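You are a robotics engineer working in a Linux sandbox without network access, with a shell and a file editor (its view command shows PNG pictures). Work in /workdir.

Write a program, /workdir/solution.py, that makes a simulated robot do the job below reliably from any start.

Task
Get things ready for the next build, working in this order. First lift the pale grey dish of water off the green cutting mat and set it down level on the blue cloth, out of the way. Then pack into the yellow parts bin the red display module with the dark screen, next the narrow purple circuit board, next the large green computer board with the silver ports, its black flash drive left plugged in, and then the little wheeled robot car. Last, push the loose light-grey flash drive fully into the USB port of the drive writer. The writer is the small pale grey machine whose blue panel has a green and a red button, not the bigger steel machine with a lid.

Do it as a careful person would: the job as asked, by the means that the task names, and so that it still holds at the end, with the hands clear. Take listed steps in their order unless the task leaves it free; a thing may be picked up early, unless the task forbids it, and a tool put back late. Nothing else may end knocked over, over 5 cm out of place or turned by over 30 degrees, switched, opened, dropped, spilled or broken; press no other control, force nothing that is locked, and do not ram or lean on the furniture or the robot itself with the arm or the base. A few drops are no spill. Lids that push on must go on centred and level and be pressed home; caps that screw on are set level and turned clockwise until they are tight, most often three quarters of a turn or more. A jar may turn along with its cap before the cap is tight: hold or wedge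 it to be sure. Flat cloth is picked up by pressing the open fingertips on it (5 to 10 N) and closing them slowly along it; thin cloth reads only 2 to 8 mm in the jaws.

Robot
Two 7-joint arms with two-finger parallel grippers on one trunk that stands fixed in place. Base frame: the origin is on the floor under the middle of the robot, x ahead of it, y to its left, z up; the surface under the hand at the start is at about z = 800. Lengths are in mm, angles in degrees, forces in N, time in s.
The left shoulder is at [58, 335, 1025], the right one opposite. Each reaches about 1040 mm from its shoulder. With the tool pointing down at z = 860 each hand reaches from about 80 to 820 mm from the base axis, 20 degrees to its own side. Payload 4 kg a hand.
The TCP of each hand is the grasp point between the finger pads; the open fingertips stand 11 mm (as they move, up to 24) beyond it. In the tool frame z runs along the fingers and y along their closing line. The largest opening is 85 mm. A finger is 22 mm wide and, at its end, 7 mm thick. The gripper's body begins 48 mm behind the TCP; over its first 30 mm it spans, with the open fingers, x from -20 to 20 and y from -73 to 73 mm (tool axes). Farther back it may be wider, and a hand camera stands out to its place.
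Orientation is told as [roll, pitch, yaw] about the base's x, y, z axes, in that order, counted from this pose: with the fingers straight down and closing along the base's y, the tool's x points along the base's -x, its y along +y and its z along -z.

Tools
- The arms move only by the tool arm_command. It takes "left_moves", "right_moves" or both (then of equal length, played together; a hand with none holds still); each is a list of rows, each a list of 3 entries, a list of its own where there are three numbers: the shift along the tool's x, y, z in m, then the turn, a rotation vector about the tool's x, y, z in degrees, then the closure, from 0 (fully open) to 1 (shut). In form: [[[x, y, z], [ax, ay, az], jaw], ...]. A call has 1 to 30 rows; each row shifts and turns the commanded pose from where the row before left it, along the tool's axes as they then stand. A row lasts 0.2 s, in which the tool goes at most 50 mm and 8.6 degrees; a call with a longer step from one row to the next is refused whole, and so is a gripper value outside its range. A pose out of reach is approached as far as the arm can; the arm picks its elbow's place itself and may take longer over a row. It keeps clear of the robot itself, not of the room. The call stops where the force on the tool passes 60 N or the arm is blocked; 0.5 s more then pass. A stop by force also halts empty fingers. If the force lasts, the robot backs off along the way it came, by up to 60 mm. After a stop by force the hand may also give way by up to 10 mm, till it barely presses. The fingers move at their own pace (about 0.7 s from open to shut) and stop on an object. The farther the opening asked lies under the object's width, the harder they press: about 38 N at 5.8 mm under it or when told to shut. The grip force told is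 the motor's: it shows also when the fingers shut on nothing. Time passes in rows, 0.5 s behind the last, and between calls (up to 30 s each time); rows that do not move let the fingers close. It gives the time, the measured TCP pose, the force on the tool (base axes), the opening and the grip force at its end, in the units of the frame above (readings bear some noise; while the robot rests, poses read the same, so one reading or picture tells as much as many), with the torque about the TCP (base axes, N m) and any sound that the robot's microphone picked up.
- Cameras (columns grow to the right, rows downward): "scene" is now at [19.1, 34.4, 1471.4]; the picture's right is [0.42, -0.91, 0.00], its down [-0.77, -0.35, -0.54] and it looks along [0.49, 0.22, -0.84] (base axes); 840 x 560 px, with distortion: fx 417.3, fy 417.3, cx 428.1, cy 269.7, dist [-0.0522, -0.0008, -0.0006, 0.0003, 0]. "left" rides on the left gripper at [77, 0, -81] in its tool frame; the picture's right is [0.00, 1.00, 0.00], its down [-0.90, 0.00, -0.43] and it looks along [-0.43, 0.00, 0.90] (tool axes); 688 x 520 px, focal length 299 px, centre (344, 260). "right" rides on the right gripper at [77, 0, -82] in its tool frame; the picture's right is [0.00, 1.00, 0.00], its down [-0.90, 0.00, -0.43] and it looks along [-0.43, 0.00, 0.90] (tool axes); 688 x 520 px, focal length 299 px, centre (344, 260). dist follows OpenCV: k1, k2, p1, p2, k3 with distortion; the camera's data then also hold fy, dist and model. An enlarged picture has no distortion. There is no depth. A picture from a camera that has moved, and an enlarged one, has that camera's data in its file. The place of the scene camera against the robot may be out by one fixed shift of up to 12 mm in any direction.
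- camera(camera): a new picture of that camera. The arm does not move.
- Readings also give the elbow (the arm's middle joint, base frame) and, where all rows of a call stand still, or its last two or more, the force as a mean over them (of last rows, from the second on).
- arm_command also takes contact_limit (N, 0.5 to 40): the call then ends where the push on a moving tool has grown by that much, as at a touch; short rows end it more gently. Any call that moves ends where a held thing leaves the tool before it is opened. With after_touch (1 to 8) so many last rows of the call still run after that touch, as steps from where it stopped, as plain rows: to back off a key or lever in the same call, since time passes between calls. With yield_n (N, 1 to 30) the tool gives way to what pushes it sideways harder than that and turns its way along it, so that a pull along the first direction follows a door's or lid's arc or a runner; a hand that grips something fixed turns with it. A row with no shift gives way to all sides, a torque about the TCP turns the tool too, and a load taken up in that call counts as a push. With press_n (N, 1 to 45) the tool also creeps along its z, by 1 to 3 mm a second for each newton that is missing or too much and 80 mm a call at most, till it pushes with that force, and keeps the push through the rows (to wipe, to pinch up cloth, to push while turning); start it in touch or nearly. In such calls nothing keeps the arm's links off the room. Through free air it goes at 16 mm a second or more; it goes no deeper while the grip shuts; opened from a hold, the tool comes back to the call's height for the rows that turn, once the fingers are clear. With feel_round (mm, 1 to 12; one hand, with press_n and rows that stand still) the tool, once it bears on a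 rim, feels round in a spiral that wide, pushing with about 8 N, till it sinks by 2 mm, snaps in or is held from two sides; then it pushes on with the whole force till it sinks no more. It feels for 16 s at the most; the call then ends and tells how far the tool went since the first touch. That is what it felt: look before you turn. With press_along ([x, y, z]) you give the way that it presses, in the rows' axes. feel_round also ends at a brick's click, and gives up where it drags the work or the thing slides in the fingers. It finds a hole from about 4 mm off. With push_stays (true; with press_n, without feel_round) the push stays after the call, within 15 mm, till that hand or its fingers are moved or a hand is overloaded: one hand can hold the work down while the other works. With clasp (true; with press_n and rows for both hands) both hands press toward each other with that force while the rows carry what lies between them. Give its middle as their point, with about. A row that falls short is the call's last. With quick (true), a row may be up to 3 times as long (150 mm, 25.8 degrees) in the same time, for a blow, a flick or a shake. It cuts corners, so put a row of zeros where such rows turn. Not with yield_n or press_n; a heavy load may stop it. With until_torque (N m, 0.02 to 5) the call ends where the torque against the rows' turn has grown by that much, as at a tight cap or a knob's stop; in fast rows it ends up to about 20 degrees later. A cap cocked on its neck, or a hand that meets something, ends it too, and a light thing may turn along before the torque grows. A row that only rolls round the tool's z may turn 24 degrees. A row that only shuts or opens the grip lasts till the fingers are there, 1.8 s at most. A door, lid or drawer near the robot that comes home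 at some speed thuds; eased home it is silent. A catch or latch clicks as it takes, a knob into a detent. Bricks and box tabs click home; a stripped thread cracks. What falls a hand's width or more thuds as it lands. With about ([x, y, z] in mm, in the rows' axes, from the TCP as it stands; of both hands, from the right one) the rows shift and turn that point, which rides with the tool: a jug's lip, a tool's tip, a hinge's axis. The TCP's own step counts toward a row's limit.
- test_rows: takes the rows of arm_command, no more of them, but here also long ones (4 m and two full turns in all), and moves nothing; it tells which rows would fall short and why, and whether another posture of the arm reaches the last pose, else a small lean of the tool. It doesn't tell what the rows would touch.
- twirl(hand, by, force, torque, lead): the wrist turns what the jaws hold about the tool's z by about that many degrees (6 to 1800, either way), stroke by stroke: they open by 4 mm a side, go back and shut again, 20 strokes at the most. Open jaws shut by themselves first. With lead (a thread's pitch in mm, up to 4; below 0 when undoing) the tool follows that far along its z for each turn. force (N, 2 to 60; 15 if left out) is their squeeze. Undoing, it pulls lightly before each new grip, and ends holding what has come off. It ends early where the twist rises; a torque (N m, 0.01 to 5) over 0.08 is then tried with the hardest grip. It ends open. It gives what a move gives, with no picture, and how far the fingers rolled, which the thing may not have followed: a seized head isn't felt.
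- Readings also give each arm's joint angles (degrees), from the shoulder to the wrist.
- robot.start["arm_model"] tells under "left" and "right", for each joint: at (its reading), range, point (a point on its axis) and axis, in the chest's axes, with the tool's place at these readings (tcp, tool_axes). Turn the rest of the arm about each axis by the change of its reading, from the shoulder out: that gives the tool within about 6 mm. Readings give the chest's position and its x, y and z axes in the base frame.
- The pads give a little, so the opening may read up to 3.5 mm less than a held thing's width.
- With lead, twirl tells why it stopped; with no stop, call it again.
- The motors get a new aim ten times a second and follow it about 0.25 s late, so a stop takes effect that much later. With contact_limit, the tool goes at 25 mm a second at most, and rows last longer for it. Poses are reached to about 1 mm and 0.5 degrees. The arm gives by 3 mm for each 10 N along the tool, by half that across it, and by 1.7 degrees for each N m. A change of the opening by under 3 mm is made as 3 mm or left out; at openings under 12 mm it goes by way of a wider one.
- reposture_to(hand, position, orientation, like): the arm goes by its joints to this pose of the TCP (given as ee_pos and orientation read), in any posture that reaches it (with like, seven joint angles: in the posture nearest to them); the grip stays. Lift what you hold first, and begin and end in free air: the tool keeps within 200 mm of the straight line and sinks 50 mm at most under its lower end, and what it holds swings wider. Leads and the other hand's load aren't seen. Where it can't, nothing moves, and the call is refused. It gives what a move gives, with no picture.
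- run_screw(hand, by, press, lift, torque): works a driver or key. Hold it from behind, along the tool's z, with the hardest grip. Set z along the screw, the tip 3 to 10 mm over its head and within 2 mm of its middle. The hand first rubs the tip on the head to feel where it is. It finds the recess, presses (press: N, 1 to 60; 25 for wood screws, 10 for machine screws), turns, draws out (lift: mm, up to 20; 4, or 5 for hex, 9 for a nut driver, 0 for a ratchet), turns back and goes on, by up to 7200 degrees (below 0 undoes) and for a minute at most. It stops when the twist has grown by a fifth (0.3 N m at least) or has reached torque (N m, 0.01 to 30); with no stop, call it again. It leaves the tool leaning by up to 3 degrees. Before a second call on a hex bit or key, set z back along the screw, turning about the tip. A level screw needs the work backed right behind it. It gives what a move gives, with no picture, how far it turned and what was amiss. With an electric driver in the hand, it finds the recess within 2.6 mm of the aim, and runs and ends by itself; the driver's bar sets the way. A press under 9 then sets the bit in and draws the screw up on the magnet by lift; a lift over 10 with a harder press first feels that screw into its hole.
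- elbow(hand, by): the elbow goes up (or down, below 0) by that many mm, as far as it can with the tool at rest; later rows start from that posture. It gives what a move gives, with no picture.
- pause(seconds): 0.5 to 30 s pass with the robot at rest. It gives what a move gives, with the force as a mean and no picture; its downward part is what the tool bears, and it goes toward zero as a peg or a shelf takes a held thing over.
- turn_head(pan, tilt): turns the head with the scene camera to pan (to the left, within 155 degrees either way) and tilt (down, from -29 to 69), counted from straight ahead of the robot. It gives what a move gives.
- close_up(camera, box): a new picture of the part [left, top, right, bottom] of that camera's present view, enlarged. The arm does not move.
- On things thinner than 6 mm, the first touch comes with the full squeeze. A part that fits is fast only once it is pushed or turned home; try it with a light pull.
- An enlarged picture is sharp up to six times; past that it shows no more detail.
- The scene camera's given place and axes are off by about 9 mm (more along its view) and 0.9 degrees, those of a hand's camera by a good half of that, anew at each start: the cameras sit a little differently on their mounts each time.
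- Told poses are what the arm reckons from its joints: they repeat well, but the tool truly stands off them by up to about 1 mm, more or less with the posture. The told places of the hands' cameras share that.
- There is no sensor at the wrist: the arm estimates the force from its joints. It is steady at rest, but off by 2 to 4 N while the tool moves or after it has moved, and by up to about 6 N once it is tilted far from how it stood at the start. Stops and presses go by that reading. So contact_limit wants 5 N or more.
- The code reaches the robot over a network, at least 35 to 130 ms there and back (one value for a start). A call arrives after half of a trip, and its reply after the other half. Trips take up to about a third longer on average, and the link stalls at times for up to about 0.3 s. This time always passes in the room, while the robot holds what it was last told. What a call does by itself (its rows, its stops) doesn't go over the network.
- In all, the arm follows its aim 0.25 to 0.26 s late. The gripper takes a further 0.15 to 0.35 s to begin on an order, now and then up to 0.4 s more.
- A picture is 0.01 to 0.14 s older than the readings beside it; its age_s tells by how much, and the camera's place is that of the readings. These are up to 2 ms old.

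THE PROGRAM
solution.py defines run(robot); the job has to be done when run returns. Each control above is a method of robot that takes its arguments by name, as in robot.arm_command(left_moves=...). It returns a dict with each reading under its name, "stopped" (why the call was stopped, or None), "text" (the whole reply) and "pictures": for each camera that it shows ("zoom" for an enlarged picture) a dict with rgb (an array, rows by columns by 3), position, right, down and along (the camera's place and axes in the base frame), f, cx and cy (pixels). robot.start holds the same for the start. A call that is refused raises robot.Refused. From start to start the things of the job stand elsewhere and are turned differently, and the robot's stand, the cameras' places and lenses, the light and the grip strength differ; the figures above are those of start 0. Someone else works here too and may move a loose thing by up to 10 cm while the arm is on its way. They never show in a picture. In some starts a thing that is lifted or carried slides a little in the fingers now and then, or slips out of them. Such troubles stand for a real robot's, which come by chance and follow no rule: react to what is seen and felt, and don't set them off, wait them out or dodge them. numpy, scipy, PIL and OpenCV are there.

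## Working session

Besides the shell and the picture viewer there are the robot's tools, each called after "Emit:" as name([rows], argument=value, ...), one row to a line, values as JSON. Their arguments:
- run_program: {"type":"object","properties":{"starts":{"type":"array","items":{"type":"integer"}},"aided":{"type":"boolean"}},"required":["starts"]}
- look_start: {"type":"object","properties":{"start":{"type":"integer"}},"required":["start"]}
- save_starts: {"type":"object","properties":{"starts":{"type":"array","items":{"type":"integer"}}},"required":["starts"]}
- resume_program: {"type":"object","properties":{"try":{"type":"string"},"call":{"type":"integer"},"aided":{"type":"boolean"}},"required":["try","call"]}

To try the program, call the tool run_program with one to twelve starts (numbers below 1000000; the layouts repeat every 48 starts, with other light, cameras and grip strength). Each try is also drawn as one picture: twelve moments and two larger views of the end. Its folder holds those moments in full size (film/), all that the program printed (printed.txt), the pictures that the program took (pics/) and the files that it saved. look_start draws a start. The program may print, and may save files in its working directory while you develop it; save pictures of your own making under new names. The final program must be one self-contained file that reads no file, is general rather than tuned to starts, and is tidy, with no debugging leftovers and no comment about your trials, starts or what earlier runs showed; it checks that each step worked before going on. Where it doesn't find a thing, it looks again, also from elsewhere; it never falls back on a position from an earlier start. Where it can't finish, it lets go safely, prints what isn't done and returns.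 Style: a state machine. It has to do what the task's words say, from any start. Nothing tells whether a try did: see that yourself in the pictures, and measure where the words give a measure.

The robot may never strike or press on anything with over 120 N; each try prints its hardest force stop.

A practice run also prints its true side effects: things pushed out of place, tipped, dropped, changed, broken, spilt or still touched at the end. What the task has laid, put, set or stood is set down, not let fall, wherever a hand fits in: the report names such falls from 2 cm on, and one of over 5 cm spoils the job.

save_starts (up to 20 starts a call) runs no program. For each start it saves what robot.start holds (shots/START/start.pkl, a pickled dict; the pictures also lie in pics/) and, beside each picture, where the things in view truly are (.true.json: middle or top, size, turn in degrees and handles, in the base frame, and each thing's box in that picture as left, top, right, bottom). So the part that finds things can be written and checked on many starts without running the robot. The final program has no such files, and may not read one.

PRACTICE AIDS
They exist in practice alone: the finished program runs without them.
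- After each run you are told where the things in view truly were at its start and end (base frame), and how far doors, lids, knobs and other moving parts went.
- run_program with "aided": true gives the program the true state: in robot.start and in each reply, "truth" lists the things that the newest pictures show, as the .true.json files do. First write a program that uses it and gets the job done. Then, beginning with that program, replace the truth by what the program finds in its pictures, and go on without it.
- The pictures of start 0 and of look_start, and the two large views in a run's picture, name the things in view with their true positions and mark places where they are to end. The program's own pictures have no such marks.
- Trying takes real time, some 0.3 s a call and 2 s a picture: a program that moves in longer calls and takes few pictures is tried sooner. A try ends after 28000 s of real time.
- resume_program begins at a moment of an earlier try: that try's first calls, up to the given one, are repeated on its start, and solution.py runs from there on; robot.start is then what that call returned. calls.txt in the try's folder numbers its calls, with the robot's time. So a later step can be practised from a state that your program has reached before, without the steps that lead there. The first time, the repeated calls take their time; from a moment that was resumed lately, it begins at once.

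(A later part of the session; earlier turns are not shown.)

```bash
cd /workdir; cat src/g_hand.py src/d_sight.py
```

```text
# ---------------------------------------------------------------- looking and handling

def patch(centre, half):
    """Corners of a square patch of the bench, with room for what stands on it."""
    return np.array([(centre[0] + x, centre[1] + y, BENCH + z) for x in (-half, half) for y in (-half, half) for z in (0, 60)])


class Hand:
    """An arm with its pilot, and what it holds."""

    HOVER, LOW = 70.0, 28.0
    CALIBRATION = [(0, 20, 0, 300, 0, 0), (0, 20, 0, 400, -40, 110), (-80, 20, 0, 260, -20, 0),
                   (-80, 35, -50, 330, 0, 0), (0, 40, 0, 300, 30, -60), (80, 30, 40, 280, 0, 30),
                   (80, 15, 0, 360, -60, 0), (0, 8, 0, 230, -20, 0)]

    def __init__(self, link, side, room):
        self.arm = Arm(link, side)
        self.pilot = Pilot(self.arm, room)
        self.room = room
        room.arms.append(self.arm)
        self.held = self.grip = self.refuge = None

    def tour(self, centre):
        """Pictures of one spot from many sides and distances."""
        arm, views = self.arm, []
        for yaw, lean, toward, span, dx, dy in self.CALIBRATION:
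            axes = tool_axes(180 + arm.sign * yaw, lean, arm.sign * toward)
            target = arm.facing(centre + [dx, arm.sign * dy, 0], axes, span)
            if self.pilot.comfort(target):
                self.pilot.go(target)
                views.append(arm.camera.picture())
        if len(views) < 5:
            raise Trouble(f"the {arm.side} hand cannot look round the mat")
        return views

    def blocks(self):
        return hand_blocks(self.arm.width, self.arm.pose)

    def look(self, points):
        view = self.arm.camera.close_up(points)
        view.screens = self.blocks()[:8]
        return view

    def look_past_load(self, points):
        view = self.look(points)
        view.screens += self.held.blocks(self.load_pose)
        return view

    def lookout(self, centre, span, lean, aside=0.0, roll=0.0):
        """A tool pose from which the camera faces a point, along the line from the shoulder or turned aside from it."""
        toward = aside + np.degrees(np.arctan2(*(centre - self.arm.chain.shoulder)[1::-1]))
        return self.arm.facing(centre, tool_axes(180 + toward + roll, lean, toward), span)

    def look_from_above(self, points, span):
        """Go where the camera has these points in view, as steeply as reach allows; None where it cannot."""
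        centre = (points.min(axis=0) + points.max(axis=0)) / 2
        for extra, lean in itertools.product((0, 80), (25, 15, 35, 45, 55, 0)):
            target = self.lookout(centre, span + extra, lean)
            if self.pilot.comfort(target, width=85) > 0.2:
                self.arm.set_width(85)
                self.pilot.go(target)
                return self.look(points)
        return None

    def look_at_load(self, holder, beside=np.zeros((0, 3))):
        """Go where the camera sees the other hand's load from the side, and the points beside it; None where it cannot."""
        place, writer = holder.load_pose, self.room.things.writer
        screens = holder.blocks() + [Block(writer.pose, (-65, 65), (4, 74), (0, 77))]
        points = np.vstack([apply(place, holder.held.points), beside])
        centre, options = (points.min(axis=0) + points.max(axis=0)) / 2, []
        for stand in itertools.product((220, 290, 360), range(10, 86, 15), range(-100, 101, 20), (0, 90, 180, 270)):
            target = self.lookout(centre, *stand)
            eye = apply(target, self.arm.camera.mount[:3, 3])
            sight = unit(eye - centre)
            sideways, broadside = abs(sight @ holder.arm.pose[:3, 1]), abs(sight @ place[:3, 2])
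            if sideways > 0.5 and broadside > 0.3 and sight[2] > 0.33 and self.arm.chain.slack(target) > 20:
                seen = 1 - np.any([block.crossed(eye, points) for block in screens], axis=0).mean()
                effort = stand[0] / 900 + angle(pose(axes=tool_axes(180)), target) / 500
                options.append((2 * seen + sideways + min(broadside, 0.5) - effort, target))
        targets = (target for _, target in sorted(options, key=lambda option: -option[0]) if self.pilot.comfort(target, 20) > 0.4)
        if not any(self.pilot.travel(target) for target in itertools.islice(targets, 5)):
            return None
        view = self.look(centre + 1.2 * (points - centre) + 14 * unit(points - centre))
        view.screens += screens
        return view

    # ------------------------------------------------------------ holding

    @property
    def load_pose(self):
        return self.arm.pose @ inverse(self.grip.pose)

    @property
    def loaded(self):
        return self.held is not None and self.arm.width > max(0.5 * self.grip.width, self.grip.width - 8)

    @property
    def pinch(self):
        return self.arm.pose @ pose((0, 0, fingertip(self.arm.width) - 5))

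    def take_hold(self, thing, hold, place=None):
        """Note what the fingers hold; with its measured place, the grip is corrected to suit."""
        self.held, self.grip = thing, hold if place is None else hold._replace(pose=inverse(place) @ self.arm.pose)
        thing.lifted = True
        self.pilot.carry(apply(inverse(self.grip.pose), thing.points[::3]), self.room.hazards(thing),
                         spillable=thing is self.room.things.dish)

    def close_on(self, hold):
        """Shut the fingers; tells whether they found the grip's width between them, and opens them again if not."""
        found = max(-5, -hold.width / 2) < self.arm.set_width(0) - hold.width < 3
        if not found:
            self.arm.set_width(hold.opening)
        return found

    def let_go(self):
        self.held.pose = self.load_pose
        self.arm.set_width(self.grip.release)
        self.held = self.grip = None
        self.pilot.carry()

    def feel_hold(self):
        if not self.loaded:
            raise Trouble(f"the {self.held.name} has left the fingers")

    def check_hold(self):
        """Measure with the hand's own camera how the thing sits in the fingers; it may have swung between the pads."""
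        self.feel_hold()
        thing, expected, pinch = self.held, self.load_pose, self.pinch
        view = self.look(thing.surroundings(expected, 12))
        best = None
        for swing in (0, 12, -12, 25, -25, 40, -40):
            frame = nudged(pinch, (0, 0, 0, 0, swing, 0)) @ inverse(pinch) @ expected
            found = thing.shape.find(view, frame, 12, turns=6, play=(20, 3, 8, 3, 12, 3), pivot=pinch)
            if best is None or found.rating > 1.2 * best.rating:
                best = found
            if best.rating > 1:
                break
        if best.rating < 0.6:
            raise Trouble(f"the {thing.name} is not made out in the fingers")
        self.take_hold(thing, self.grip, best.pose)

    def check_hold_in(self, view):
        """Measure in a view from the side how the thing sits in the fingers; tells whether it was made out."""
        thing, expected, play = self.held, self.load_pose, (20, 0.1, 20, 0.3, 60, 0.3)
        fits = [thing.shape.polish([view], expected, play, self.pinch)]
        if fits[0].rating < 0.8:
            side = np.sign(apply(inverse(self.arm.pose), view.pose[:3, 3])[1])
            frame = square_to(expected[:3, 3], side * self.arm.pose[:3, 1])
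            fits.append(thing.shape.find(view, frame, 22, 60, inverse(frame) @ expected, play, self.pinch))
        between_pads = apply(self.pinch, [(x, 0, z) for x in range(-9, 10, 3) for z in range(-30, 4, 3)])
        fits = [fit for fit in fits if fit.rating > 0.6 and gap(thing.blocks(fit.pose), between_pads) < 0]
        if fits:
            self.take_hold(thing, self.grip, most_likely(fits).pose)
        return bool(fits)

    # ------------------------------------------------------------ short moves

    def creep(self, target, slow=12.0):
        """Move to the target, slowly over the last stretch, or until a touch; tells how many mm are left."""
        arm = self.arm
        length = distance(arm.pose, target)
        near = shifted(target, (arm.pose[:3, 3] - target[:3, 3]) * min(1.0, slow / max(length, 1e-6)))
        arm.follow((blend(arm.pose, near, 5, 1) if length > slow else []) + blend(near, target, 1.5, 1), contact_limit=6)
        return distance(arm.pose, target)

    def retreat(self, offset, step=15):
        """Move straight by an offset, slowly at first."""
        start = self.arm.pose
        near = shifted(start, offset * min(1.0, 12 / np.linalg.norm(offset)))
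        self.arm.follow(blend(start, near, 4, 1) + blend(near, shifted(start, offset), step, 1))

    def withdraw(self):
        """Rise out of the bin or the clutter, then wait out of the head camera's way."""
        if self.held and not self.loaded:
            self.let_go()
        body, blocks = apply(self.arm.pose, self.pilot.body()), self.room.obstacles(closely=self.pilot.spillable)
        height = next((h for h in range(0, 200, 20) if gap(blocks, body + h * UP) > 5), 0)
        if height:
            self.retreat(height * UP)
        if self.held:
            self.pilot.go(self.refuge, 12, 2)
        else:
            self.pilot.park()


# ---------------------------------------------------------------- finding known shapes in pictures

# How far a fit may shift a thing along x, y, z and turn it about them.
SLIDING = (99, 99, 0.2, 0.1, 0.1, 99)
STANDING = (99, 99, 3, 1, 1, 99)
LYING = (99, 99, 8, 5, 5, 99)

Fit = collections.namedtuple("Fit", "shape pose rating delta normal")


def most_likely(fits):
    return max(fits, key=lambda fit: fit.rating)


class Face:
    """A level, rounded rectangle of one colour, as the top of a part that stands on the thing."""

    def __init__(self, xs, ys, z, colour, radius=0.0, corners=None, edges=True):
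        self.z, self.colour, self.edges = z, colour, edges
        if corners is None:
            arc = np.radians(np.linspace(0, 90, 6 if radius else 1))
            pivots = [(xs[1] - radius, ys[1] - radius), (xs[0] + radius, ys[1] - radius),
                      (xs[0] + radius, ys[0] + radius), (xs[1] - radius, ys[0] + radius)]
            corners = [(x + radius * np.cos(a), y + radius * np.sin(a))
                       for k, (x, y) in enumerate(pivots) for a in arc + k * np.pi / 2]
        self.corners = np.array(corners, float)

    def border(self, spacing):
        """Evenly spaced points round the face, and the border's direction at each."""
        loop = np.vstack([self.corners, self.corners[:1]])
        run = np.r_[0, np.cumsum(np.linalg.norm(np.diff(loop, axis=0), axis=1))]
        count = max(8, int(run[-1] / spacing))
        marks = (np.arange(count) + 0.5) * run[-1] / count
        behind, points, ahead = (np.column_stack([np.interp(marks + d, run, loop[:, 0]),
                                                  np.interp(marks + d, run, loop[:, 1]), np.full(count, self.z)])
                                 for d in (-0.05, 0, 0.05))
        return points, unit(ahead - behind)


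def disc(x, y, radius, z, colour):
    return Face((x - radius, x + radius), (y - radius, y + radius), z, colour, radius)


def sample(image, pixels):
    pixels = np.ascontiguousarray(pixels, np.float32).reshape(len(pixels), -1, 2)
    return cv2.remap(image, pixels[..., 0], pixels[..., 1], cv2.INTER_LINEAR, borderMode=cv2.BORDER_REPLICATE)


def tones(rgb):
    """Colour values on a scale on which an edge counts alike in light and in shade."""
    return 40 * np.log(np.asarray(rgb, np.float32) + 30)


def colour_gaps(found, expected):
    """By how much colours differ in tint, and in brightness."""
    off = np.log(found + 12.0) - np.log(expected + 12.0)
    light = off.mean(axis=-1)
    return np.linalg.norm(off - light[..., None], axis=-1), light


def edge_field(image):
    """Edge directions as doubled-angle vectors, of length near one wherever there is a clear edge."""
    smooth = cv2.GaussianBlur(tones(image), (0, 0), 0.9)
    gx, gy = (cv2.Sobel(smooth, -1, *order, scale=1 / 8) for order in ((1, 0), (0, 1)))
    xx, yy, xy = (gx * gx).sum(axis=2), (gy * gy).sum(axis=2), (gx * gy).sum(axis=2)
    return np.dstack([xx - yy, 2 * xy]) / (xx + yy + 9)[..., None]


class Shape:
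    """How a thing looks from above: faces in its own frame, whose origin is the middle of its underside.

    `grain` is the size of its finest detail, and `sure` the match from which it counts as seen.
    """

    least_shown = 0.2

    def __init__(self, faces, grain, sure=0.4, slope=0.0, lines=()):
        self.grain, self.sure, self.slope = grain, sure, slope
        self.radius = max(np.linalg.norm(face.corners, axis=1).max() for face in faces)
        size = int(4 * self.radius) + 9
        self.owner = np.full((size, size), -1, np.int32)
        for k, face in enumerate(faces):
            cv2.fillPoly(self.owner, [np.round(16 * (2 * face.corners + size // 2)).astype(np.int32)], k, shift=4)
        self.tops = np.array([face.z for face in faces] + [-99.0])
        borders = [face.border(1.5 * grain) for face in faces if face.edges]
        for start, end in np.array(lines, float).reshape(-1, 2, 3):
            points = np.linspace(start, end, int(np.linalg.norm(end - start) / grain / 1.5) + 2)
            borders.append((points, np.tile(unit(end - start), (len(points), 1))))
        self.points, self.tangents = (self.tilted(np.vstack(part)) for part in zip(*borders))
        ticks = np.arange(-self.radius, self.radius, 2.3 * grain)
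        grid = np.array(list(itertools.product(ticks, ticks)))
        owners = self.owner_at(grid)
        inside = np.array([k >= 0 and faces[k].colour is not None for k in owners])
        self.spots = self.tilted(np.column_stack([grid, self.tops[owners]])[inside])
        self.colours = np.array([faces[k].colour for k in owners[inside]], float)
        self.weights = np.bincount(owners[inside])[owners[inside]] ** -0.6

    def tilted(self, points):
        return points + self.slope * points[:, :1] * UP

    def owner_at(self, points):
        size = len(self.owner)
        cells = np.clip(np.round(2 * points[..., :2] + size // 2).astype(int), 0, size - 1)
        return self.owner[cells[..., 1], cells[..., 0]]

    def exposed(self, points, eye):
        """Which points no higher part of the thing hides from an eye in the thing's frame."""
        way = points[:, None] + unit(eye - points)[:, None] * np.geomspace(2, 120, 14)[:, None]
        return np.all(self.tops[self.owner_at(way)] + self.slope * way[..., 0] < way[..., 2] + 0.3, axis=1)

    def shown(self, points, view, place):
        return self.exposed(points, apply(inverse(place), view.pose[:3, 3])) & view.shows(apply(place, points))

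    def likeness(self, view, place):
        """From 0 to 1, how well the colours in the picture suit the thing at this pose."""
        seen = self.shown(self.spots, view, place)
        if seen.sum() < 0.5 * self.least_shown * len(seen):
            return 0.0
        found = sample(view.rgb, view.project(apply(place, self.spots[seen])))[:, 0]
        tint, light = colour_gaps(found, self.colours[seen])
        light -= np.clip(np.median(light), -0.6, 0.5)
        return np.average(np.exp(-(tint / 0.3) ** 2 - (light / 0.7) ** 2), weights=self.weights[seen])

    def stencil(self, place, eye, level, size):
        """The thing's edges as an eye sees them against a level plane, for matching with an edge field."""
        seen = self.exposed(self.points, apply(inverse(place), eye))
        ends = apply(place, [self.points[seen], self.points[seen] + 0.1 * self.tangents[seen]])
        ends = ends + (level - ends[..., 2:]) * (eye - ends) / (eye[2] - ends[..., 2:])
        along = unit(ends[1] - ends[0])
        cells = np.clip(np.round(ends[0] / self.grain).astype(int) + size, 0, 2 * size)
        stencil = np.zeros((2 * size + 1, 2 * size + 1, 2), np.float32)
        np.add.at(stencil, (cells[:, 1], cells[:, 0]),
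                  np.column_stack([along[:, 1] ** 2 - along[:, 0] ** 2, -2 * along[:, 0] * along[:, 1]]))
        return stencil / int(seen.sum())

    def guesses(self, view, frame, half, turns, rest, count=40):
        """Poses on the plane of a frame at which the picture's edges run like the thing's, the likeliest first."""
        margin, level = self.radius + 20 * self.grain, np.median(apply(rest, self.points)[:, 2])
        half = self.grain * np.ceil((np.broadcast_to(half, 2) + margin) / self.grain)
        flat, inside = view.flatten(frame @ pose((0, 0, level)), half, 1 / self.grain)
        field = edge_field(flat) * cv2.erode(inside.astype(np.uint8), np.ones((5, 5), np.uint8))[..., None]
        size, eye = int(margin / self.grain) - 1, apply(inverse(frame), view.pose[:3, 3])
        step = np.degrees(1.8 * self.grain / self.radius)
        best, best_yaw = -1.0, 0.0
        for yaw in np.linspace(-turns, turns, int(2 * turns / step) + 2):
            score = cv2.matchTemplate(field, self.stencil(upright(0, 0, 0, yaw) @ rest, eye, level, size), cv2.TM_CCORR)
            best, best_yaw = np.maximum(score, best), np.where(score > best, yaw, best_yaw)
        rows, columns = np.nonzero(best == cv2.dilate(best, np.ones((5, 5), np.uint8)))
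        found = []
        for k in np.argsort(-best[rows, columns])[:count]:
            x, y = (np.array([columns[k], rows[k]]) + size) * self.grain - half
            for flip in (0, 180) if turns == 180 else (0,):
                place = frame @ upright(x, y, 0, best_yaw[rows[k], columns[k]] + flip) @ rest
                found.append((best[rows[k], columns[k]] * self.likeness(view, place), place))
        return [place for _, place in sorted(found, key=lambda pair: -pair[0])]

    def edges_near(self, view, place, reach):
        """For the thing's visible border points: the nearest clear edge across each, in pixels."""
        seen = self.shown(self.points, view, place)
        points = apply(place, self.points[seen])
        pixels = view.project(points)
        along = unit(view.project(points + 0.1 * self.tangents[seen] @ place[:3, :3].T) - pixels)
        across = along[:, ::-1] * [1, -1]
        scale = view.focal[0] / distance(view.pose, place)
        reach = max(1.5, reach * scale)
        offsets = np.linspace(-reach, reach, 25)
        width = max(0.7, 0.12 * self.grain * scale, reach / 8)
        profiles = [sum(sample(view.tones, (pixels + side * along)[:, None] + (offsets + d)[:, None] * across[:, None])
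                        for side in np.array([-0.5, 0, 0.5]) * self.grain * scale) / 3 for d in (width, -width)]
        strength = np.linalg.norm(profiles[0] - profiles[1], axis=2)
        peaks = (strength[:, 1:-1] >= strength[:, :-2]) & (strength[:, 1:-1] > strength[:, 2:])
        pick = 1 + np.argmax(peaks * strength[:, 1:-1] * np.exp(-(offsets[1:-1] / reach) ** 2), axis=1)
        before, top, after = (strength[np.arange(len(pick)), pick + d] for d in (-1, 0, 1))
        offset = offsets[pick] + (reach / 24) * np.clip((after - before) / (2 * top - before - after + 1e-6), -1, 1)
        weight = peaks.any(axis=1) * top ** 2 / (top ** 2 + 25)
        return self.points[seen], pixels + offset[:, None] * across, across / scale, weight, offset / scale

    def fit(self, views, place, play, pivot, delta=np.zeros(6)):
        """The pose nearby that suits the edges best; `play` is how far it may shift and turn in the pivot's axes."""
        mount, firmness = inverse(pivot) @ place, np.diag(1 / np.square(play))
        for reach in self.grain * np.array([2.5, 1.5, 1.0, 0.7]):
            found = [(view, *self.edges_near(view, nudged(pivot, delta) @ mount, reach)) for view in views
                     if self.shown(self.points, view, nudged(pivot, delta) @ mount).sum() > 8]
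            for _ in range(3):
                normal, pull = firmness, firmness @ delta
                places = [nudged(pivot, delta + d) @ mount for d in np.vstack([np.zeros(6), 0.01 * np.eye(6)])]
                for view, points, pixels, across, weight, _ in found:
                    misses = np.array([((view.project(apply(p, points)) - pixels) * across).sum(axis=1) for p in places])
                    slopes = (misses[1:] - misses[0]) / 0.01
                    pulls = slopes * weight / (1 + (misses[0] / (0.35 * reach)) ** 2) / self.grain ** 2
                    normal, pull = normal + pulls @ slopes.T, pull + pulls @ misses[0]
                delta = delta - np.linalg.solve(normal, pull)
        place = nudged(pivot, delta) @ mount
        return Fit(self, place, self.rating(views[0], place), delta, normal)

    def polish(self, views, place, play, pivot):
        """Fit, and fit again from both sides along the directions that the pictures pin down least."""
        best = self.fit(views, place, play, pivot)
        for _ in range(4):
            strengths, ways = np.linalg.eigh(best.normal)
            hops = [side * way * min(12 / np.sqrt(strength), 8) for strength, way in zip(strengths[:3], ways.T)
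                    for side in (1, -1)]
            other = most_likely(self.fit(views, place, play, pivot, best.delta + hop) for hop in hops)
            if other.rating < best.rating + 0.04:
                break
            best = other
        return best

    def rating(self, view, place):
        """How well the colours, and the edges of either direction, bear the pose out; from 1 on, the thing is seen."""
        if self.shown(self.points, view, place).sum() < self.least_shown * len(self.points):
            return 0.0
        _, _, across, weight, offset = self.edges_near(view, place, 1.5 * self.grain)
        blur = np.hypot(0.5 * self.grain, 0.7 * distance(view.pose, place) / view.focal[0])
        across, met = unit(across), weight * np.exp(-(offset / blur) ** 2)
        found, expected = (np.linalg.det((across.T * share) @ across) for share in (met, 1.0))
        return np.sqrt(max(found, 0) / (expected + 5) * self.likeness(view, place)) / self.sure

    def find(self, view, frame, half, turns=180, rest=np.eye(4), play=STANDING, pivot=None):
        """The best fit within `half` of the frame's origin, for the thing lying on the frame's plane as `rest` says."""
        starts = [(place, play, place @ inverse(rest) if pivot is None else pivot)
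                  for place in [frame @ rest, *self.guesses(view, frame, half, turns, rest)[:4]]]
        start = max(starts, key=lambda start: self.fit([view], *start).rating)
        return (self.fit if play is SLIDING else self.polish)([view], *start)


class Slab(Shape):
    """A flat thing with two like faces, which may be seen from any side; `rims` are the faces whose sides show."""

    least_shown = 0.1

    def __init__(self, rims, faces, grain, sure, thickness, lines):
        super().__init__(rims + faces, grain, sure)
        self.middle = thickness / 2
        mirror = pose((0, 0, thickness), np.diag([1.0, 1.0, -1.0]))
        across = [np.linspace((x, y, mirror[2, 3] - z), (x, y, z), 5) for x, y, z in lines]
        self.points = np.vstack([self.points, apply(mirror, self.points), *across])
        self.tangents = np.vstack([self.tangents, self.tangents, np.tile(UP, (5 * len(lines), 1))])
        self.spots = np.vstack([self.spots, apply(mirror, self.spots)])
        self.colours, self.weights = np.vstack([self.colours] * 2), np.tile(self.weights, 2)
        for face in rims:
            points = face.border(2 * grain)[0] * [1, 1, 0] + self.middle * UP
            self.spots = np.vstack([self.spots, points])
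            self.colours = np.vstack([self.colours, np.tile(face.colour, (len(points), 1))])
            self.weights = np.r_[self.weights, np.full(len(points), len(points) ** -0.6)]

    def exposed(self, points, eye):
        way = points[:, None] + unit(eye - points)[:, None] * np.geomspace(1.2, 50, 14)[:, None]
        return np.all(np.abs(way[..., 2] - self.middle) > self.tops[self.owner_at(way)] - self.middle - 0.3, axis=1)


def changed_cells(before, after):
    """Where two flattened pictures of one place differ by more than grain and thin slivers."""
    tint, light = colour_gaps(*(cv2.GaussianBlur(flat.astype(np.float32), (0, 0), 0.8) for flat in (before, after)))
    changed = (tint > 0.14) | (np.abs(light - np.median(light)) > 0.3)
    return cv2.morphologyEx(changed.astype(np.uint8), cv2.MORPH_OPEN, np.ones((3, 3), np.uint8))
```

```bash
cd /workdir; cat src/b_arm.py; cat st; cat src/x9.py; cat hit.py
```

```text
# ---------------------------------------------------------------- the arm's kinematics

LINK_RADIUS = 52


class Chain:
    """Joint model of one arm, used to foresee reach, joint limits and where the links go."""

    def __init__(self, model, chest):
        self.at = np.array(model["at"])
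        self.limits = np.array(model["range"])
        self.points = apply(chest, model["point"])
        self.axes = unit(np.array(model["axis"]) @ chest[:3, :3].T)
        axes = Rotation.from_matrix(np.array(model["tool_axes"]).T).as_matrix()
        self.tool = chest @ pose(model["tcp"], axes)
        self.shoulder = self.points[1]
        self.hand_length = np.linalg.norm(self.points[5] - self.tool[:3, 3])
        self.span = np.linalg.norm(np.diff(self.points[1:6:2], axis=0), axis=1).sum()
        self.folded = np.linalg.norm(self.forward(np.eye(7)[3] * self.limits[3, 1])[1][5] - self.shoulder)
        self.postures = {}

    def forward(self, joints):
        """Tool pose, and a point on and the direction of each joint axis."""
        moved, points, axes = np.eye(4), [], []
        for point, axis, spin in zip(self.points, self.axes, turn(self.axes * (joints - self.at)[:, None])):
            points.append(apply(moved, point))
            axes.append(moved[:3, :3] @ axis)
            moved = moved @ pose(point - spin @ point, spin)
        return moved @ self.tool, np.array(points), np.array(axes)

    def track(self, joints, target, rounds=2, raise_elbow=0.0, drift=np.zeros(7)):
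        """Smallest joint change that brings the tool to a nearby target; the last two arguments swing the elbow."""
        for _ in range(rounds):
            tool, points, axes = self.forward(joints)
            jacobian = np.vstack([np.cross(axes, tool[:3, 3] - points).T / 300, axes.T])
            error = np.r_[(target[:3, 3] - tool[:3, 3]) / 300,
                          tool[:3, :3] @ np.radians(turn_between(tool, target))]
            solver = jacobian.T @ np.linalg.inv(jacobian @ jacobian.T + 2e-4 * np.eye(6))
            wish = drift + np.r_[np.cross(axes[:3], points[3] - points[:3])[:, 2], np.zeros(4)] * raise_elbow / 400
            change = solver @ error + wish - solver @ jacobian @ wish
            joints = joints + np.degrees(change / max(1.0, np.abs(change).max() / 0.5))
        return joints

    def slack(self, target):
        """How many mm the arm is short of being stretched out or folded up, with the tool at this pose."""
        reach = np.linalg.norm(target[:3, 3] - self.hand_length * target[:3, 2] - self.shoulder)
        return min(self.span - reach, reach - self.folded - 10)

    def leeway(self, joints):
        """Degrees to the nearest joint limit; the elbow's stretch is judged by slack instead."""
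        room = np.minimum(joints - self.limits[:, 0], self.limits[:, 1] - joints)
        room[[0, 2, 4, 6]] -= 12
        room[3] = self.limits[3, 1] - joints[3]
        return room.min()

    def posture(self, target):
        """Joint angles for a tool pose with the elbow up, or None where there are none."""
        key = target.round(3).tobytes()
        if key not in self.postures:
            self.postures[key] = self.solve(target) if self.slack(target) >= 4 else None
        return self.postures[key]

    def solve(self, target):
        joints = self.track(np.array([0.0, 35, 0, 70, 0, 70, 0]), target, 12)
        joints = self.track(self.track(joints, target, 12, raise_elbow=0.8), target)
        options = []
        for flip_shoulder, flip_wrist in itertools.product((0, 1), repeat=2):
            option = joints + 180 * np.array([flip_shoulder, 0, flip_shoulder, 0, flip_wrist, 0, flip_wrist])
            option[[1, 5]] *= [1 - 2 * flip_shoulder, 1 - 2 * flip_wrist]
            options.append((option + 180) % 360 - 180)
        joints = max(options, key=lambda q: 3 * min(self.leeway(q), 15) - 0.1 * np.abs(q[[0, 2, 4]]).sum())
        for _ in range(10):
            if abs(joints[6]) > 158:
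                joints = self.track(self.track(joints, target, 1, drift=-0.3 * np.sign(joints) * np.eye(7)[6]), target)
        tool = self.forward(joints)[0]
        reached = distance(tool, target) < 3 and angle(tool, target) < 1
        return joints if reached and self.leeway(joints) > 0 else None


# ---------------------------------------------------------------- the robot

class Link:
    """The robot, and the newest readings it gave."""

    def __init__(self, robot):
        self.robot = robot
        self.start = robot.start
        self.readings = dict(robot.start)
        self.sounds = []

    def call(self, name, **arguments):
        try:
            reply = getattr(self.robot, name)(**arguments)
        except self.robot.Refused as refusal:
            raise Trouble(f"{name} was refused: {refusal}") from refusal
        self.readings.update(reply)
        self.sounds += [line for line in reply["text"].splitlines() if line.startswith("heard")]
        return reply


class Camera:
    """A camera; one that rides on an arm is placed by the tool's reading, so that the two always agree."""

    def __init__(self, link, name, arm=None):
        self.link, self.name, self.arm = link, name, arm
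        self.correction = np.eye(4)
        self.whole = View(link.start["pictures"][name])
        self.mount = inverse(arm.pose) @ self.whole.told if arm else None

    def placed(self, view):
        if self.arm:
            view.told = self.arm.pose @ self.mount
        view.pose = view.told @ self.correction
        return view

    def picture(self):
        self.whole = View(self.link.call("camera", camera=self.name)["pictures"][self.name])
        return self.placed(copy.copy(self.whole))

    def close_up(self, points):
        """An enlarged picture of the part of the view that holds these points."""
        size = np.array(self.whole.rgb.shape[1::-1])
        pixels = self.placed(self.whole).project(points)
        low, high = np.clip(pixels.min(axis=0), 0, size), np.clip(pixels.max(axis=0), 0, size)
        half = size / 2 * np.clip(((high - low) / size).max(), 1 / 6, 0.95)
        middle = np.clip((low + high) / 2, half, size - half)
        box = [int(round(v)) for v in (*(middle - half), *(middle + half))]
        return self.placed(View(self.link.call("close_up", camera=self.name, box=box)["pictures"]["zoom"]))


class Arm:
    def __init__(self, link, side):
        self.link, self.side = link, side
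        self.sign = 1 if side == "left" else -1
        chest = pose(link.readings["chest position"], np.array(link.readings["chest axes"]).T)
        self.chain = Chain(link.readings["arm_model"][side], chest)
        self.camera = Camera(link, side, self)
        self.closure = 0.0

    def read(self, name):
        return np.array(self.link.readings[f"{self.side}_{name}"], float)

    @property
    def pose(self):
        axes = Rotation.from_euler("xyz", self.read("orientation"), degrees=True).as_matrix()
        return pose(self.read("ee_pos"), axes @ FINGERS_DOWN)

    @property
    def joints(self):
        return self.read("joint angles")

    @property
    def width(self):
        return float(self.read("gripper_width"))

    def send(self, rows, **options):
        """Play rows of (shift in mm, turn in degrees); tells why they were stopped, if they were."""
        rows = [[[float(v) / 1000 for v in shift], [float(v) for v in spin], self.closure] for shift, spin in rows]
        for first in range(0, len(rows), 30):
            reply = self.link.call("arm_command", **{f"{self.side}_moves": rows[first:first + 30]}, **options)
            if reply["stopped"]:
                return reply["stopped"]
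        return None

    def follow(self, poses, rest=2, **options):
        rows = [(apply(inverse(a), b[:3, 3]), turn_between(a, b)) for a, b in zip([self.pose, *poses], poses)]
        return self.send(rows + [(np.zeros(3), np.zeros(3))] * rest, **options)

    def line(self, target, step=40, step_deg=8, **options):
        return self.follow(blend(self.pose, target, step, step_deg), **options)

    def set_width(self, width):
        self.closure = float(np.clip(1 - width / 85, 0, 1))
        self.follow([], rest=4)
        return self.width

    def reposture(self, target):
        """Go to a pose by the joints, in the plainest posture; tells whether the robot found a way."""
        orientation = Rotation.from_matrix(target[:3, :3] @ FINGERS_DOWN).as_euler("xyz", degrees=True)
        for _ in range(5):
            with contextlib.suppress(Trouble):
                return not self.link.call("reposture_to", hand=self.side, position=target[:3, 3].tolist(),
                                          orientation=orientation.tolist(), like=self.chain.posture(target).tolist())["stopped"]
        return False

    def bulk(self):
        """Blocks round the hand and the links, for the other arm to keep clear of."""
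        points = self.chain.forward(self.joints)[1][[1, 3, 5]]
        blocks = [Block(self.pose, (-20, 20), (-73, 73), (-100, 24)), Block(self.pose, (-53, 96), (-48, 48), (-320, -83))]
        for start, end in zip(points, points[1:]):
            blocks.append(Block(square_to(start, end - start), (0, 0), (0, 0), (-40, np.linalg.norm(end - start) + 40), LINK_RADIUS))
        return blocks

    def facing(self, point, axes, span):
        """The tool pose with these axes whose camera looks straight at a point from a distance."""
        return pose(point - axes @ apply(self.camera.mount, (0, 0, span)), axes)
#!/bin/bash
# st run-prefix starts...: compact recovery story
r=$1; shift
for s in "$@"; do echo "=== $s"; grep -E "FORCED|SEEK|TRUTH|TROUBLE|ERROR|== (drag|advance|relay|give_up)" runs/${r}_start$s/log.txt | grep -v "forced drop\|TRUTH flash drive writer" | sed -e "s/'centre': //; s/'foot_top_z'/z/; s/'//g; s/\.0\b//g; s/ real [0-9]*//; s/  */ /g; s/!! TROUBLE/!!/; s/the fingers did not get round.*/fumble/; s/TRUTH [a-z -]*[01]\?/T /; s/SEEK -> [a-z ]*/S /; s/FORCED DROP//" | awk '$0!=p{printf "%s%s", ($1=="T"?" ":"\n"), $0} {p=$0}' | cut -c1-${W:-150}; echo; done

# ---- experiment (practice only): open the jaws once on the way, to exercise the recovery
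_SEED=1
_DROPPED=set(); _JOB=[None]
_travel=Pilot.travel
def travel(self,goal,step=40,step_deg=8):
    job=_JOB[0]; hand=job.hand
    if hand and hand.held and hand.pilot is self and hand.loaded and hand.held.name not in _DROPPED and distance(goal,self.arm.pose)>80 and (hand.held is not job.things.drive or _RNG.random()<0.6):
        way=self.route(goal,step,step_deg)
        if way:
            _DROPPED.add(hand.held.name); k=int(len(way)*_RNG.random()); arm=self.arm
            k=min(k,len(way)-1); k0=max(0,k-8)
            if k0: arm.follow(way[:k0],rest=0)
            poses=way[k0:k+3]; loose=float(np.clip(1-(arm.width+5)/85,0,1))
            rows=[[[float(v)/1000 for v in apply(inverse(a),b[:3,3])],[float(v) for v in turn_between(a,b)],1.0 if k0+i<k-3 else loose] for i,(a,b) in enumerate(zip([arm.pose,*poses],poses))]
            rows+=[[[0,0,0],[0,0,0],loose]]*4
            arm.link.call('arm_command',**{arm.side+'_moves':rows})
            log('## FORCED DROP',hand.held.name,k,len(way),_d6(hand.load_pose))
            arm.set_width(min(85,arm.width+10)); arm.set_width(0)
            raise Trouble('forced drop')
    return _travel(self,goal,step,step_deg)
Pilot.travel=travel
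def _tr(name):
    key={'display module':'display module','purple circuit board':'microcontroller board','green computer board':'single-board computer','robot car':'robot car','flash drive':'flash drive'}[name]
    for k,t in _TR.items():
        if k.startswith(key): log('   TRUTH',k,{a:b for a,b in t.items() if a not in('name','box','size','handles')})
_seek=Job.seek
def seek(self):
    th=self.thing
    try: return _seek(self)
    finally: log('   SEEK ->',th.name,[n for n,v in globals().items() if v is th.shape][0],_d6(th.pose)); _tr(th.name)
seek.__name__='seek'
Job.seek=seek
_giveup=Job.give_up
def give_up(self):
    _giveup(self)
    if len(self.errands)>1 and self.link.readings['time_s']<2200: return self.advance()
Job.give_up=give_up
def run(robot):
    global _RNG; _RNG=np.random.default_rng(_SEED+int(abs(10*sum(robot.start['left_ee_pos'])+robot.start['pictures']['scene']['rgb'][::50,::50].sum())))
    job=Job(robot); _JOB[0]=job; job.errands.pop(0); job.finish=lambda:None
    job.run()
    print('t',job.link.readings['time_s'],'left',[t.name for t in job.errands])
exec(open('/workdir/plan48.py').read().split("if __name__")[0])
def moves(run):
    f=open(f'runs/{run}/moves.pkl','rb'); out={}
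    while True:
        try: m=pickle.load(f); out[m[0]]=m
        except EOFError: return out
def where(run,calls):
    s=int(run.split('start')[1])%48; j=job(s); off=j.things.mat.pose[:3,3]-[674,50,800]; M=moves(run)
    for c in calls:
        m=M[c]; h=j.hands[m[2]=='right']; q=np.array(m[5]['joint angles']); tool,P,A=h.arm.chain.forward(q); blocks=j.room.obstacles()
        links=np.vstack([np.linspace(P[3],P[5],8),np.linspace(P[5],P[6],4)[1:-1]])
        print(run,c,q.round(),'elbow',(P[3]-off).round(),'j5',(P[4]-off).round(),'wrist',(P[5]-off).round(),'j7',(P[6]-off).round(),'tcp',(tool[:3,3]-off).round(),'gap lamp %.0f'%(gap(blocks[:1],links)-52))
if __name__=='__main__':
    where('023_start62',[98,100]); where('023_start9',[624,626,628,629,631,633,634])
```

```bash
cd /workdir; W=170 ./st 023 9 18 | tail -120
```

```text
=== 9

##  display module 7 19 418.8 27.3 949 -7.1 1.4 -52.2
 S DISPLAY 515 124 803.9 -0 0 -93.9  T {[514, 123, 807], yaw: -95, tilt: 8, z: [795, 820]}
== advance display module call 117
##  purple circuit board 19 24 330.3 -37.1 949.6 -4 -34.6 170.6
 S PURPLE_BACK 551.4 -184.4 804 -0 0 -0.9  T {[442, 64, 806], yaw: -133, tilt: 177, z: [797, 815]}
!! the left arm finds no clear way
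 S PURPLE_BACK 551.4 -184.4 804 -0 -0 -0.9  T {[442, 64, 806], yaw: -133, tilt: 177, z: [797, 815]}
!! the left arm finds no clear way
 S PURPLE_BACK 551.4 -184.5 804 -0 -0 -0.9  T {[442, 64, 806], yaw: -133, tilt: 177, z: [797, 815]}
!! the left arm finds no clear way
 S PURPLE_BACK 551.4 -184.4 804 -0 -0 -0.9  T {[442, 64, 806], yaw: -133, tilt: 177, z: [797, 815]}
!! the left arm finds no clear way
 S PURPLE_BACK 551.4 -184.4 804 -0 -0 -0.9  T {[442, 64, 806], yaw: -133, tilt: 177, z: [797, 815]}
!! the left arm finds no clear way
 S PURPLE_BACK 551.4 -184.4 804 -0 -0 -0.9  T {[442, 64, 806], yaw: -133, tilt: 177, z: [797, 815]}
!! the left arm finds no clear way
 S PURPLE_BACK 551.4 -184.4 804 -0 -0 -0.9  T {[442, 64, 806], yaw: -133, tilt: 177, z: [797, 815]}
!! the left arm finds no clear way
 S PURPLE_BACK 551.4 -184.5 804 -0 -0 -0.9  T {[442, 64, 806], yaw: -133, tilt: 177, z: [797, 815]}
!! the left arm finds no clear way
 S PURPLE_BACK 551.4 -184.4 804 -0 -0 -0.9  T {[442, 64, 806], yaw: -133, tilt: 177, z: [797, 815]}
!! the left arm finds no clear way
 S PURPLE_BACK 439.2 64 804 -0 -0 -133.2  T {[442, 64, 806], yaw: -133, tilt: 177, z: [797, 815]}
!! the purple circuit board is no longer where it was
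== give_up purple circuit board call 453
== advance purple circuit board call 454
##  green computer board 0 15 566.2 36.8 943.7 0.5 0.7 -26.9
 S GREEN_BOARD 575.5 27.9 804 0 0 -18.7  T {[572, 27, 816], yaw: 72, tilt: 90, z: [807, 825]}
!! fumble
 S GREEN_BOARD 575.5 27.8 804 -0 0 -18.7  T {[572, 27, 816], yaw: 72, tilt: 90, z: [807, 825]}
!! fumble
 S GREEN_BOARD 575.5 27.8 804 -0 0 -18.7  T {[572, 27, 816], yaw: 72, tilt: 90, z: [807, 825]}
!! fumble
 S GREEN_BOARD 575.6 27.8 804 -0 0 -18.7  T {[572, 27, 816], yaw: 72, tilt: 90, z: [807, 825]}
== drag green computer board call 545
!! the green computer board had to be drawn into the open
 S GREEN_BOARD 549.7 42.7 804 0 0 -18.5  T {[546, 42, 816], yaw: 72, tilt: 90, z: [807, 825]}
== advance green computer board call 588
##  robot car 9 23 475.2 59.4 946.4 0.7 2.2 -139.8
 S CAR 598.9 112.7 804 0 0 -108.6  T {[586, 112, 828], yaw: -105, tilt: 10, z: [798, 858]}
!! the left arm was stopped on its way: stopped in row 4 (left hand): the arm was blocked (forearm on something outside); the commanded pose is now the measured one
!! the left arm finds no clear way
== relay robot car call 665
== advance robot car call 695
##  flash drive 17 56 704.9 -344.1 907.3 -56.6 11.1 78.4
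 S DRIVE 684.2 -328.2 804.2 0.1 2.1 74.6  T  {[684, -328, 805], yaw: -16, tilt: 85, z: [799, 811]}
!! the left arm cannot change its posture
!! the flash drive did not snap into the port
!! the port cannot be reached with the drive as it is held
== relay flash drive call 793
!! there is no place to lay down the flash drive
== relay flash drive call 797
!! there is no place to lay down the flash drive
== relay flash drive call 801
!! there is no place to lay down the flash drive
== relay flash drive call 805
!! there is no place to lay down the flash drive
== relay flash drive call 809
!! there is no place to lay down the flash drive
== relay flash drive call 813
!! there is no place to lay down the flash drive
== relay flash drive call 817
!! there is no place to lay down the flash drive
== give_up flash drive call 818

=== 18

##  display module 17 21 327.9 -282 952.6 -18 2.9 -18.3
 S DISPLAY 339 -209.7 802.5 -1.3 1.7 155.4  T {[339, -209, 807], yaw: 155, tilt: 6, z: [796, 817]}
== advance display module call 97
##  purple circuit board 11 16 422 -163.2 949.8 22 -3.5 -23.4
 S PURPLE_BACK 532.9 -246.9 817.8 -44.8 37.6 -82.9  T {[470, -197, 806], yaw: 72, tilt: 177, z: [797, 815]}
== drag purple circuit board call 140
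!! fumble
 S PURPLE_BACK 345.1 -203.5 804 0 -0 156.3  T {[470, -197, 806], yaw: 72, tilt: 177, z: [797, 815]}
== advance purple circuit board call 220
##  green computer board 6 16 479.2 -122.2 943.3 0.4 0.5 -22.8
 S GREEN_BOARD 599.3 -32.5 812.1 -4.4 -2.4 -27.9  T {[598, -31, 821], yaw: 62, tilt: 87, z: [806, 835]}
== advance green computer board call 278
!! arm_command was refused: row 1 steps farther than a row can; nothing moved
 S CAR 595.6 19.1 804 0 0 -55.3  T {[591, 19, 824], yaw: -52, tilt: 6, z: [801, 847]}
== advance robot car call 331
##  flash drive 0 30 328.5 -280.1 1015.6 55.3 6.6 -163.5
!! the flash drive is not to be seen
 S DRIVE 328.7 -280.1 1015.5 56 6.5 -163.2  T  {[380, -364, 828], yaw: -107, tilt: 24, z: [803, 852]}
!! the flash drive is not to be seen
 S DRIVE 328.7 -280.1 1015.5 56 6.5 -163.2  T  {[380, -364, 828], yaw: -107, tilt: 24, z: [803, 852]}
!! the flash drive is not to be seen
 S DRIVE 328.7 -280.1 1015.5 56 6.5 -163.2  T  {[380, -364, 828], yaw: -107, tilt: 24, z: [803, 852]}
== give_up flash drive call 694
```

```bash
cd /workdir; W=170 ./st 023 34 35 | grep -A40 "##  flash"; W=170 ./st 023 6 62 | grep -A14 "##  flash"
```

```text
##  flash drive 6 19 626.1 -143.8 917 42.7 20.7 -0.9
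 S DRIVE 668.3 -265.5 802.7 0.2 0.4 -74.5  T  {[402, -286, 812], yaw: -90, tilt: 82, z: [804, 819]}
!! fumble
 S DRIVE 668.4 -265.3 803 0.5 0.2 -74.4  T  {[402, -286, 812], yaw: -90, tilt: 82, z: [804, 819]}
!! fumble
 S DRIVE 668.3 -265.8 802.8 0 0.3 -74.6  T  {[402, -286, 812], yaw: -90, tilt: 82, z: [804, 819]}
!! fumble
 S DRIVE 668.3 -265.2 802.9 0.2 -0.1 -74.5  T  {[402, -286, 812], yaw: -90, tilt: 82, z: [804, 819]}
== drag flash drive call 410
!! the flash drive had to be drawn into the open
 S DRIVE 667.5 -265.3 803 0.1 0.7 -77.2  T  {[402, -286, 812], yaw: -90, tilt: 82, z: [804, 819]}
!! fumble
 S DRIVE 666.4 -265.1 803.2 0.2 0.6 -77.1  T  {[402, -286, 812], yaw: -90, tilt: 82, z: [804, 819]}
!! fumble
 S DRIVE 666.6 -265 802.5 0.1 0.2 -77.2  T  {[402, -286, 812], yaw: -90, tilt: 82, z: [804, 819]}
!! fumble
 S DRIVE 667.2 -265 802.9 -0.2 0.3 -77.2  T  {[402, -286, 812], yaw: -90, tilt: 82, z: [804, 819]}
== drag flash drive call 499
!! the flash drive had to be drawn into the open
 S DRIVE 666.1 -264.7 803 0.3 -0 -79.6  T  {[402, -286, 812], yaw: -90, tilt: 82, z: [804, 819]}
!! fumble
 S DRIVE 666.1 -264.9 802.6 0.3 0.4 -79.6  T  {[402, -286, 812], yaw: -90, tilt: 82, z: [804, 819]}
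!! fumble
== give_up flash drive call 551

=== 35

##  display module 16 23 417.2 -113.2 946.5 1.1 -21.2 -156.9
 S DISPLAY_BACK 562.9 34.9 806.3 -2.5 -4.3 55.4  T {[562, 35, 815], yaw: 55, tilt: 172, z: [802, 827]}
== advance display module call 123
##  purple circuit board 1 21 610.3 44.8 904.6 -1.3 4.7 -97.6
 S PURPLE_BOARD 635.7 46.7 804 -0 0 -80.3  T {[634, 47, 814], yaw: -80, tilt: 0, z: [807, 821]}
!! fumble
 S PURPLE_BOARD 635.8 46.7 804 -0 0 -80.3  T {[634, 47, 814], yaw: -80, tilt: 0, z: [807, 821]}
== relay purple circuit board call 186
!! the purple circuit board met something on its way down
== relay purple circuit board call 201
== advance purple circuit board call 230
##  green computer board 9 13 386 -117.7 941.1 -0.1 -0.2 3.6
 S GREEN_BACK 518.6 10.4 801 -2.5 -7.4 -35.1  T {[518, 12, 808], yaw: -126, tilt: 81, z: [792, 824]}
== relay green computer board call 281
--
##  flash drive 10 17 805.6 -12.1 934.2 121 21 -98.9
 S DRIVE 750.1 19 808.2 39.1 -111.7 -101.7  T  {[747, 22, 812], yaw: 38, tilt: 89, z: [803, 821]}  T  {[446, -113, 810], yaw: -86, tilt: 85, z: [804, 816]}
== drag flash drive call 422
!! the flash drive had to be drawn into the open
 S DRIVE 734.8 29.6 804 0 -0 -138.1  T  {[738, 30, 806], yaw: -49, tilt: 90, z: [803, 810]}  T  {[446, -113, 810], yaw: -86, tilt: 85, z: [804, 816]}
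== drag flash drive call 439
!! the flash drive had to be drawn into the open
 S DRIVE 732.3 32.5 804 0 -0 -129.4  T  {[735, 33, 806], yaw: -40, tilt: 90, z: [803, 810]}  T  {[446, -113, 810], yaw: -86, tilt: 85, z: [804, 816]}
== drag flash drive call 456
!! the flash drive had to be drawn into the open
 S DRIVE 567.5 -82.8 821.1 68.5 104 67.2  T  {[723, 41, 812], yaw: -109, tilt: 89, z: [803, 821]}  T  {[446, -113, 810], yaw: -86, tilt: 85, z: [804, 816]}
!! fumble
 S DRIVE 663.2 47.1 806.8 15.1 21 -68.7  T  {[723, 41, 812], yaw: -109, tilt: 89, z: [803, 821]}  T  {[446, -113, 810], yaw: -86, tilt: 85, z: [804, 816]}
!! the flash drive is no longer where it was
 S DRIVE 681.6 26.8 804.5 82.4 -56.5 -54.1  T  {[723, 41, 812], yaw: -109, tilt: 89, z: [803, 821]}  T  {[446, -113, 810], yaw: -86, tilt: 85, z: [804, 816]}
!! the flash drive is no longer where it was
 S DRIVE 681.6 27.1 803.1 82.5 -56.5 -54.2  T  {[723, 41, 812], yaw: -109, tilt: 89, z: [803, 821]}  T  {[446, -113, 810], yaw: -86, tilt: 85, z: [804, 816]}
!! the flash drive is no longer where it was
 S DRIVE 569.6 -82.3 826.9 67 101 69.3  T  {[723, 41, 812], yaw: -109, tilt: 89, z: [803, 821]}  T  {[446, -113, 810], yaw: -86, tilt: 85, z: [804, 816]}
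!! fumble
 S DRIVE 681.6 26.9 803.3 82.3 -56.7 -53.9  T  {[723, 41, 812], yaw: -109, tilt: 89, z: [803, 821]}  T  {[446, -113, 810], yaw: -86, tilt: 85, z: [804, 816]}
!! the flash drive is no longer where it was
 S DRIVE 566 -83.6 815.8 67.8 104.6 67  T  {[723, 41, 812], yaw: -109, tilt: 89, z: [803, 821]}  T  {[446, -113, 810], yaw: -86, tilt: 85, z: [804, 816]}
!! fumble
== give_up flash drive call 651

##  flash drive 5 24 607.3 2.2 922 59.4 66.3 -115
 S DRIVE 580.8 -165.3 804 -0 0 50  T  {[279, -289, 819], yaw: -53, tilt: 90, z: [816, 823]}
!! fumble
 S DRIVE 580.1 -166.1 806.3 -0 -0.3 44.8  T  {[279, -289, 819], yaw: -53, tilt: 90, z: [816, 823]}
!! fumble
 S DRIVE 580 -165.5 804 -0 0 41  T  {[279, -289, 819], yaw: -53, tilt: 90, z: [816, 823]}
!! fumble
 S DRIVE 580.7 -164.6 804 -0 -0 38.5  T  {[279, -289, 819], yaw: -53, tilt: 90, z: [816, 823]}
== drag flash drive call 687
!! the flash drive had to be drawn into the open
 S DRIVE 580 -164.4 804 -0 -0 34.7  T  {[279, -289, 819], yaw: -53, tilt: 90, z: [816, 823]}
== advance flash drive call 748

=== 62

--
##  flash drive 0 19 665.5 -236.2 883.6 14.5 6.8 12.9
 S DRIVE 674.2 -261.1 812.5 89.9 -5.5 -5.5  T  {[354, -322, 819], yaw: 41, tilt: 90, z: [816, 823]}
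!! fumble
 S DRIVE 674.2 -261.1 812.5 89.9 -5.5 -5.5  T  {[354, -322, 819], yaw: 41, tilt: 90, z: [816, 823]}
!! fumble
 S DRIVE 674.3 -261.1 812.5 89.9 -5.5 -5.5  T  {[354, -322, 819], yaw: 41, tilt: 90, z: [816, 823]}
!! fumble
 S DRIVE 674.2 -261.1 812.5 89.9 -5.5 -5.5  T  {[354, -322, 819], yaw: 41, tilt: 90, z: [816, 823]}
== drag flash drive call 724
!! the flash drive had to be drawn into the open
 S DRIVE 672.3 -257 804 -0 -0 -6.2  T  {[354, -322, 819], yaw: 41, tilt: 90, z: [816, 823]}
== advance flash drive call 788
```

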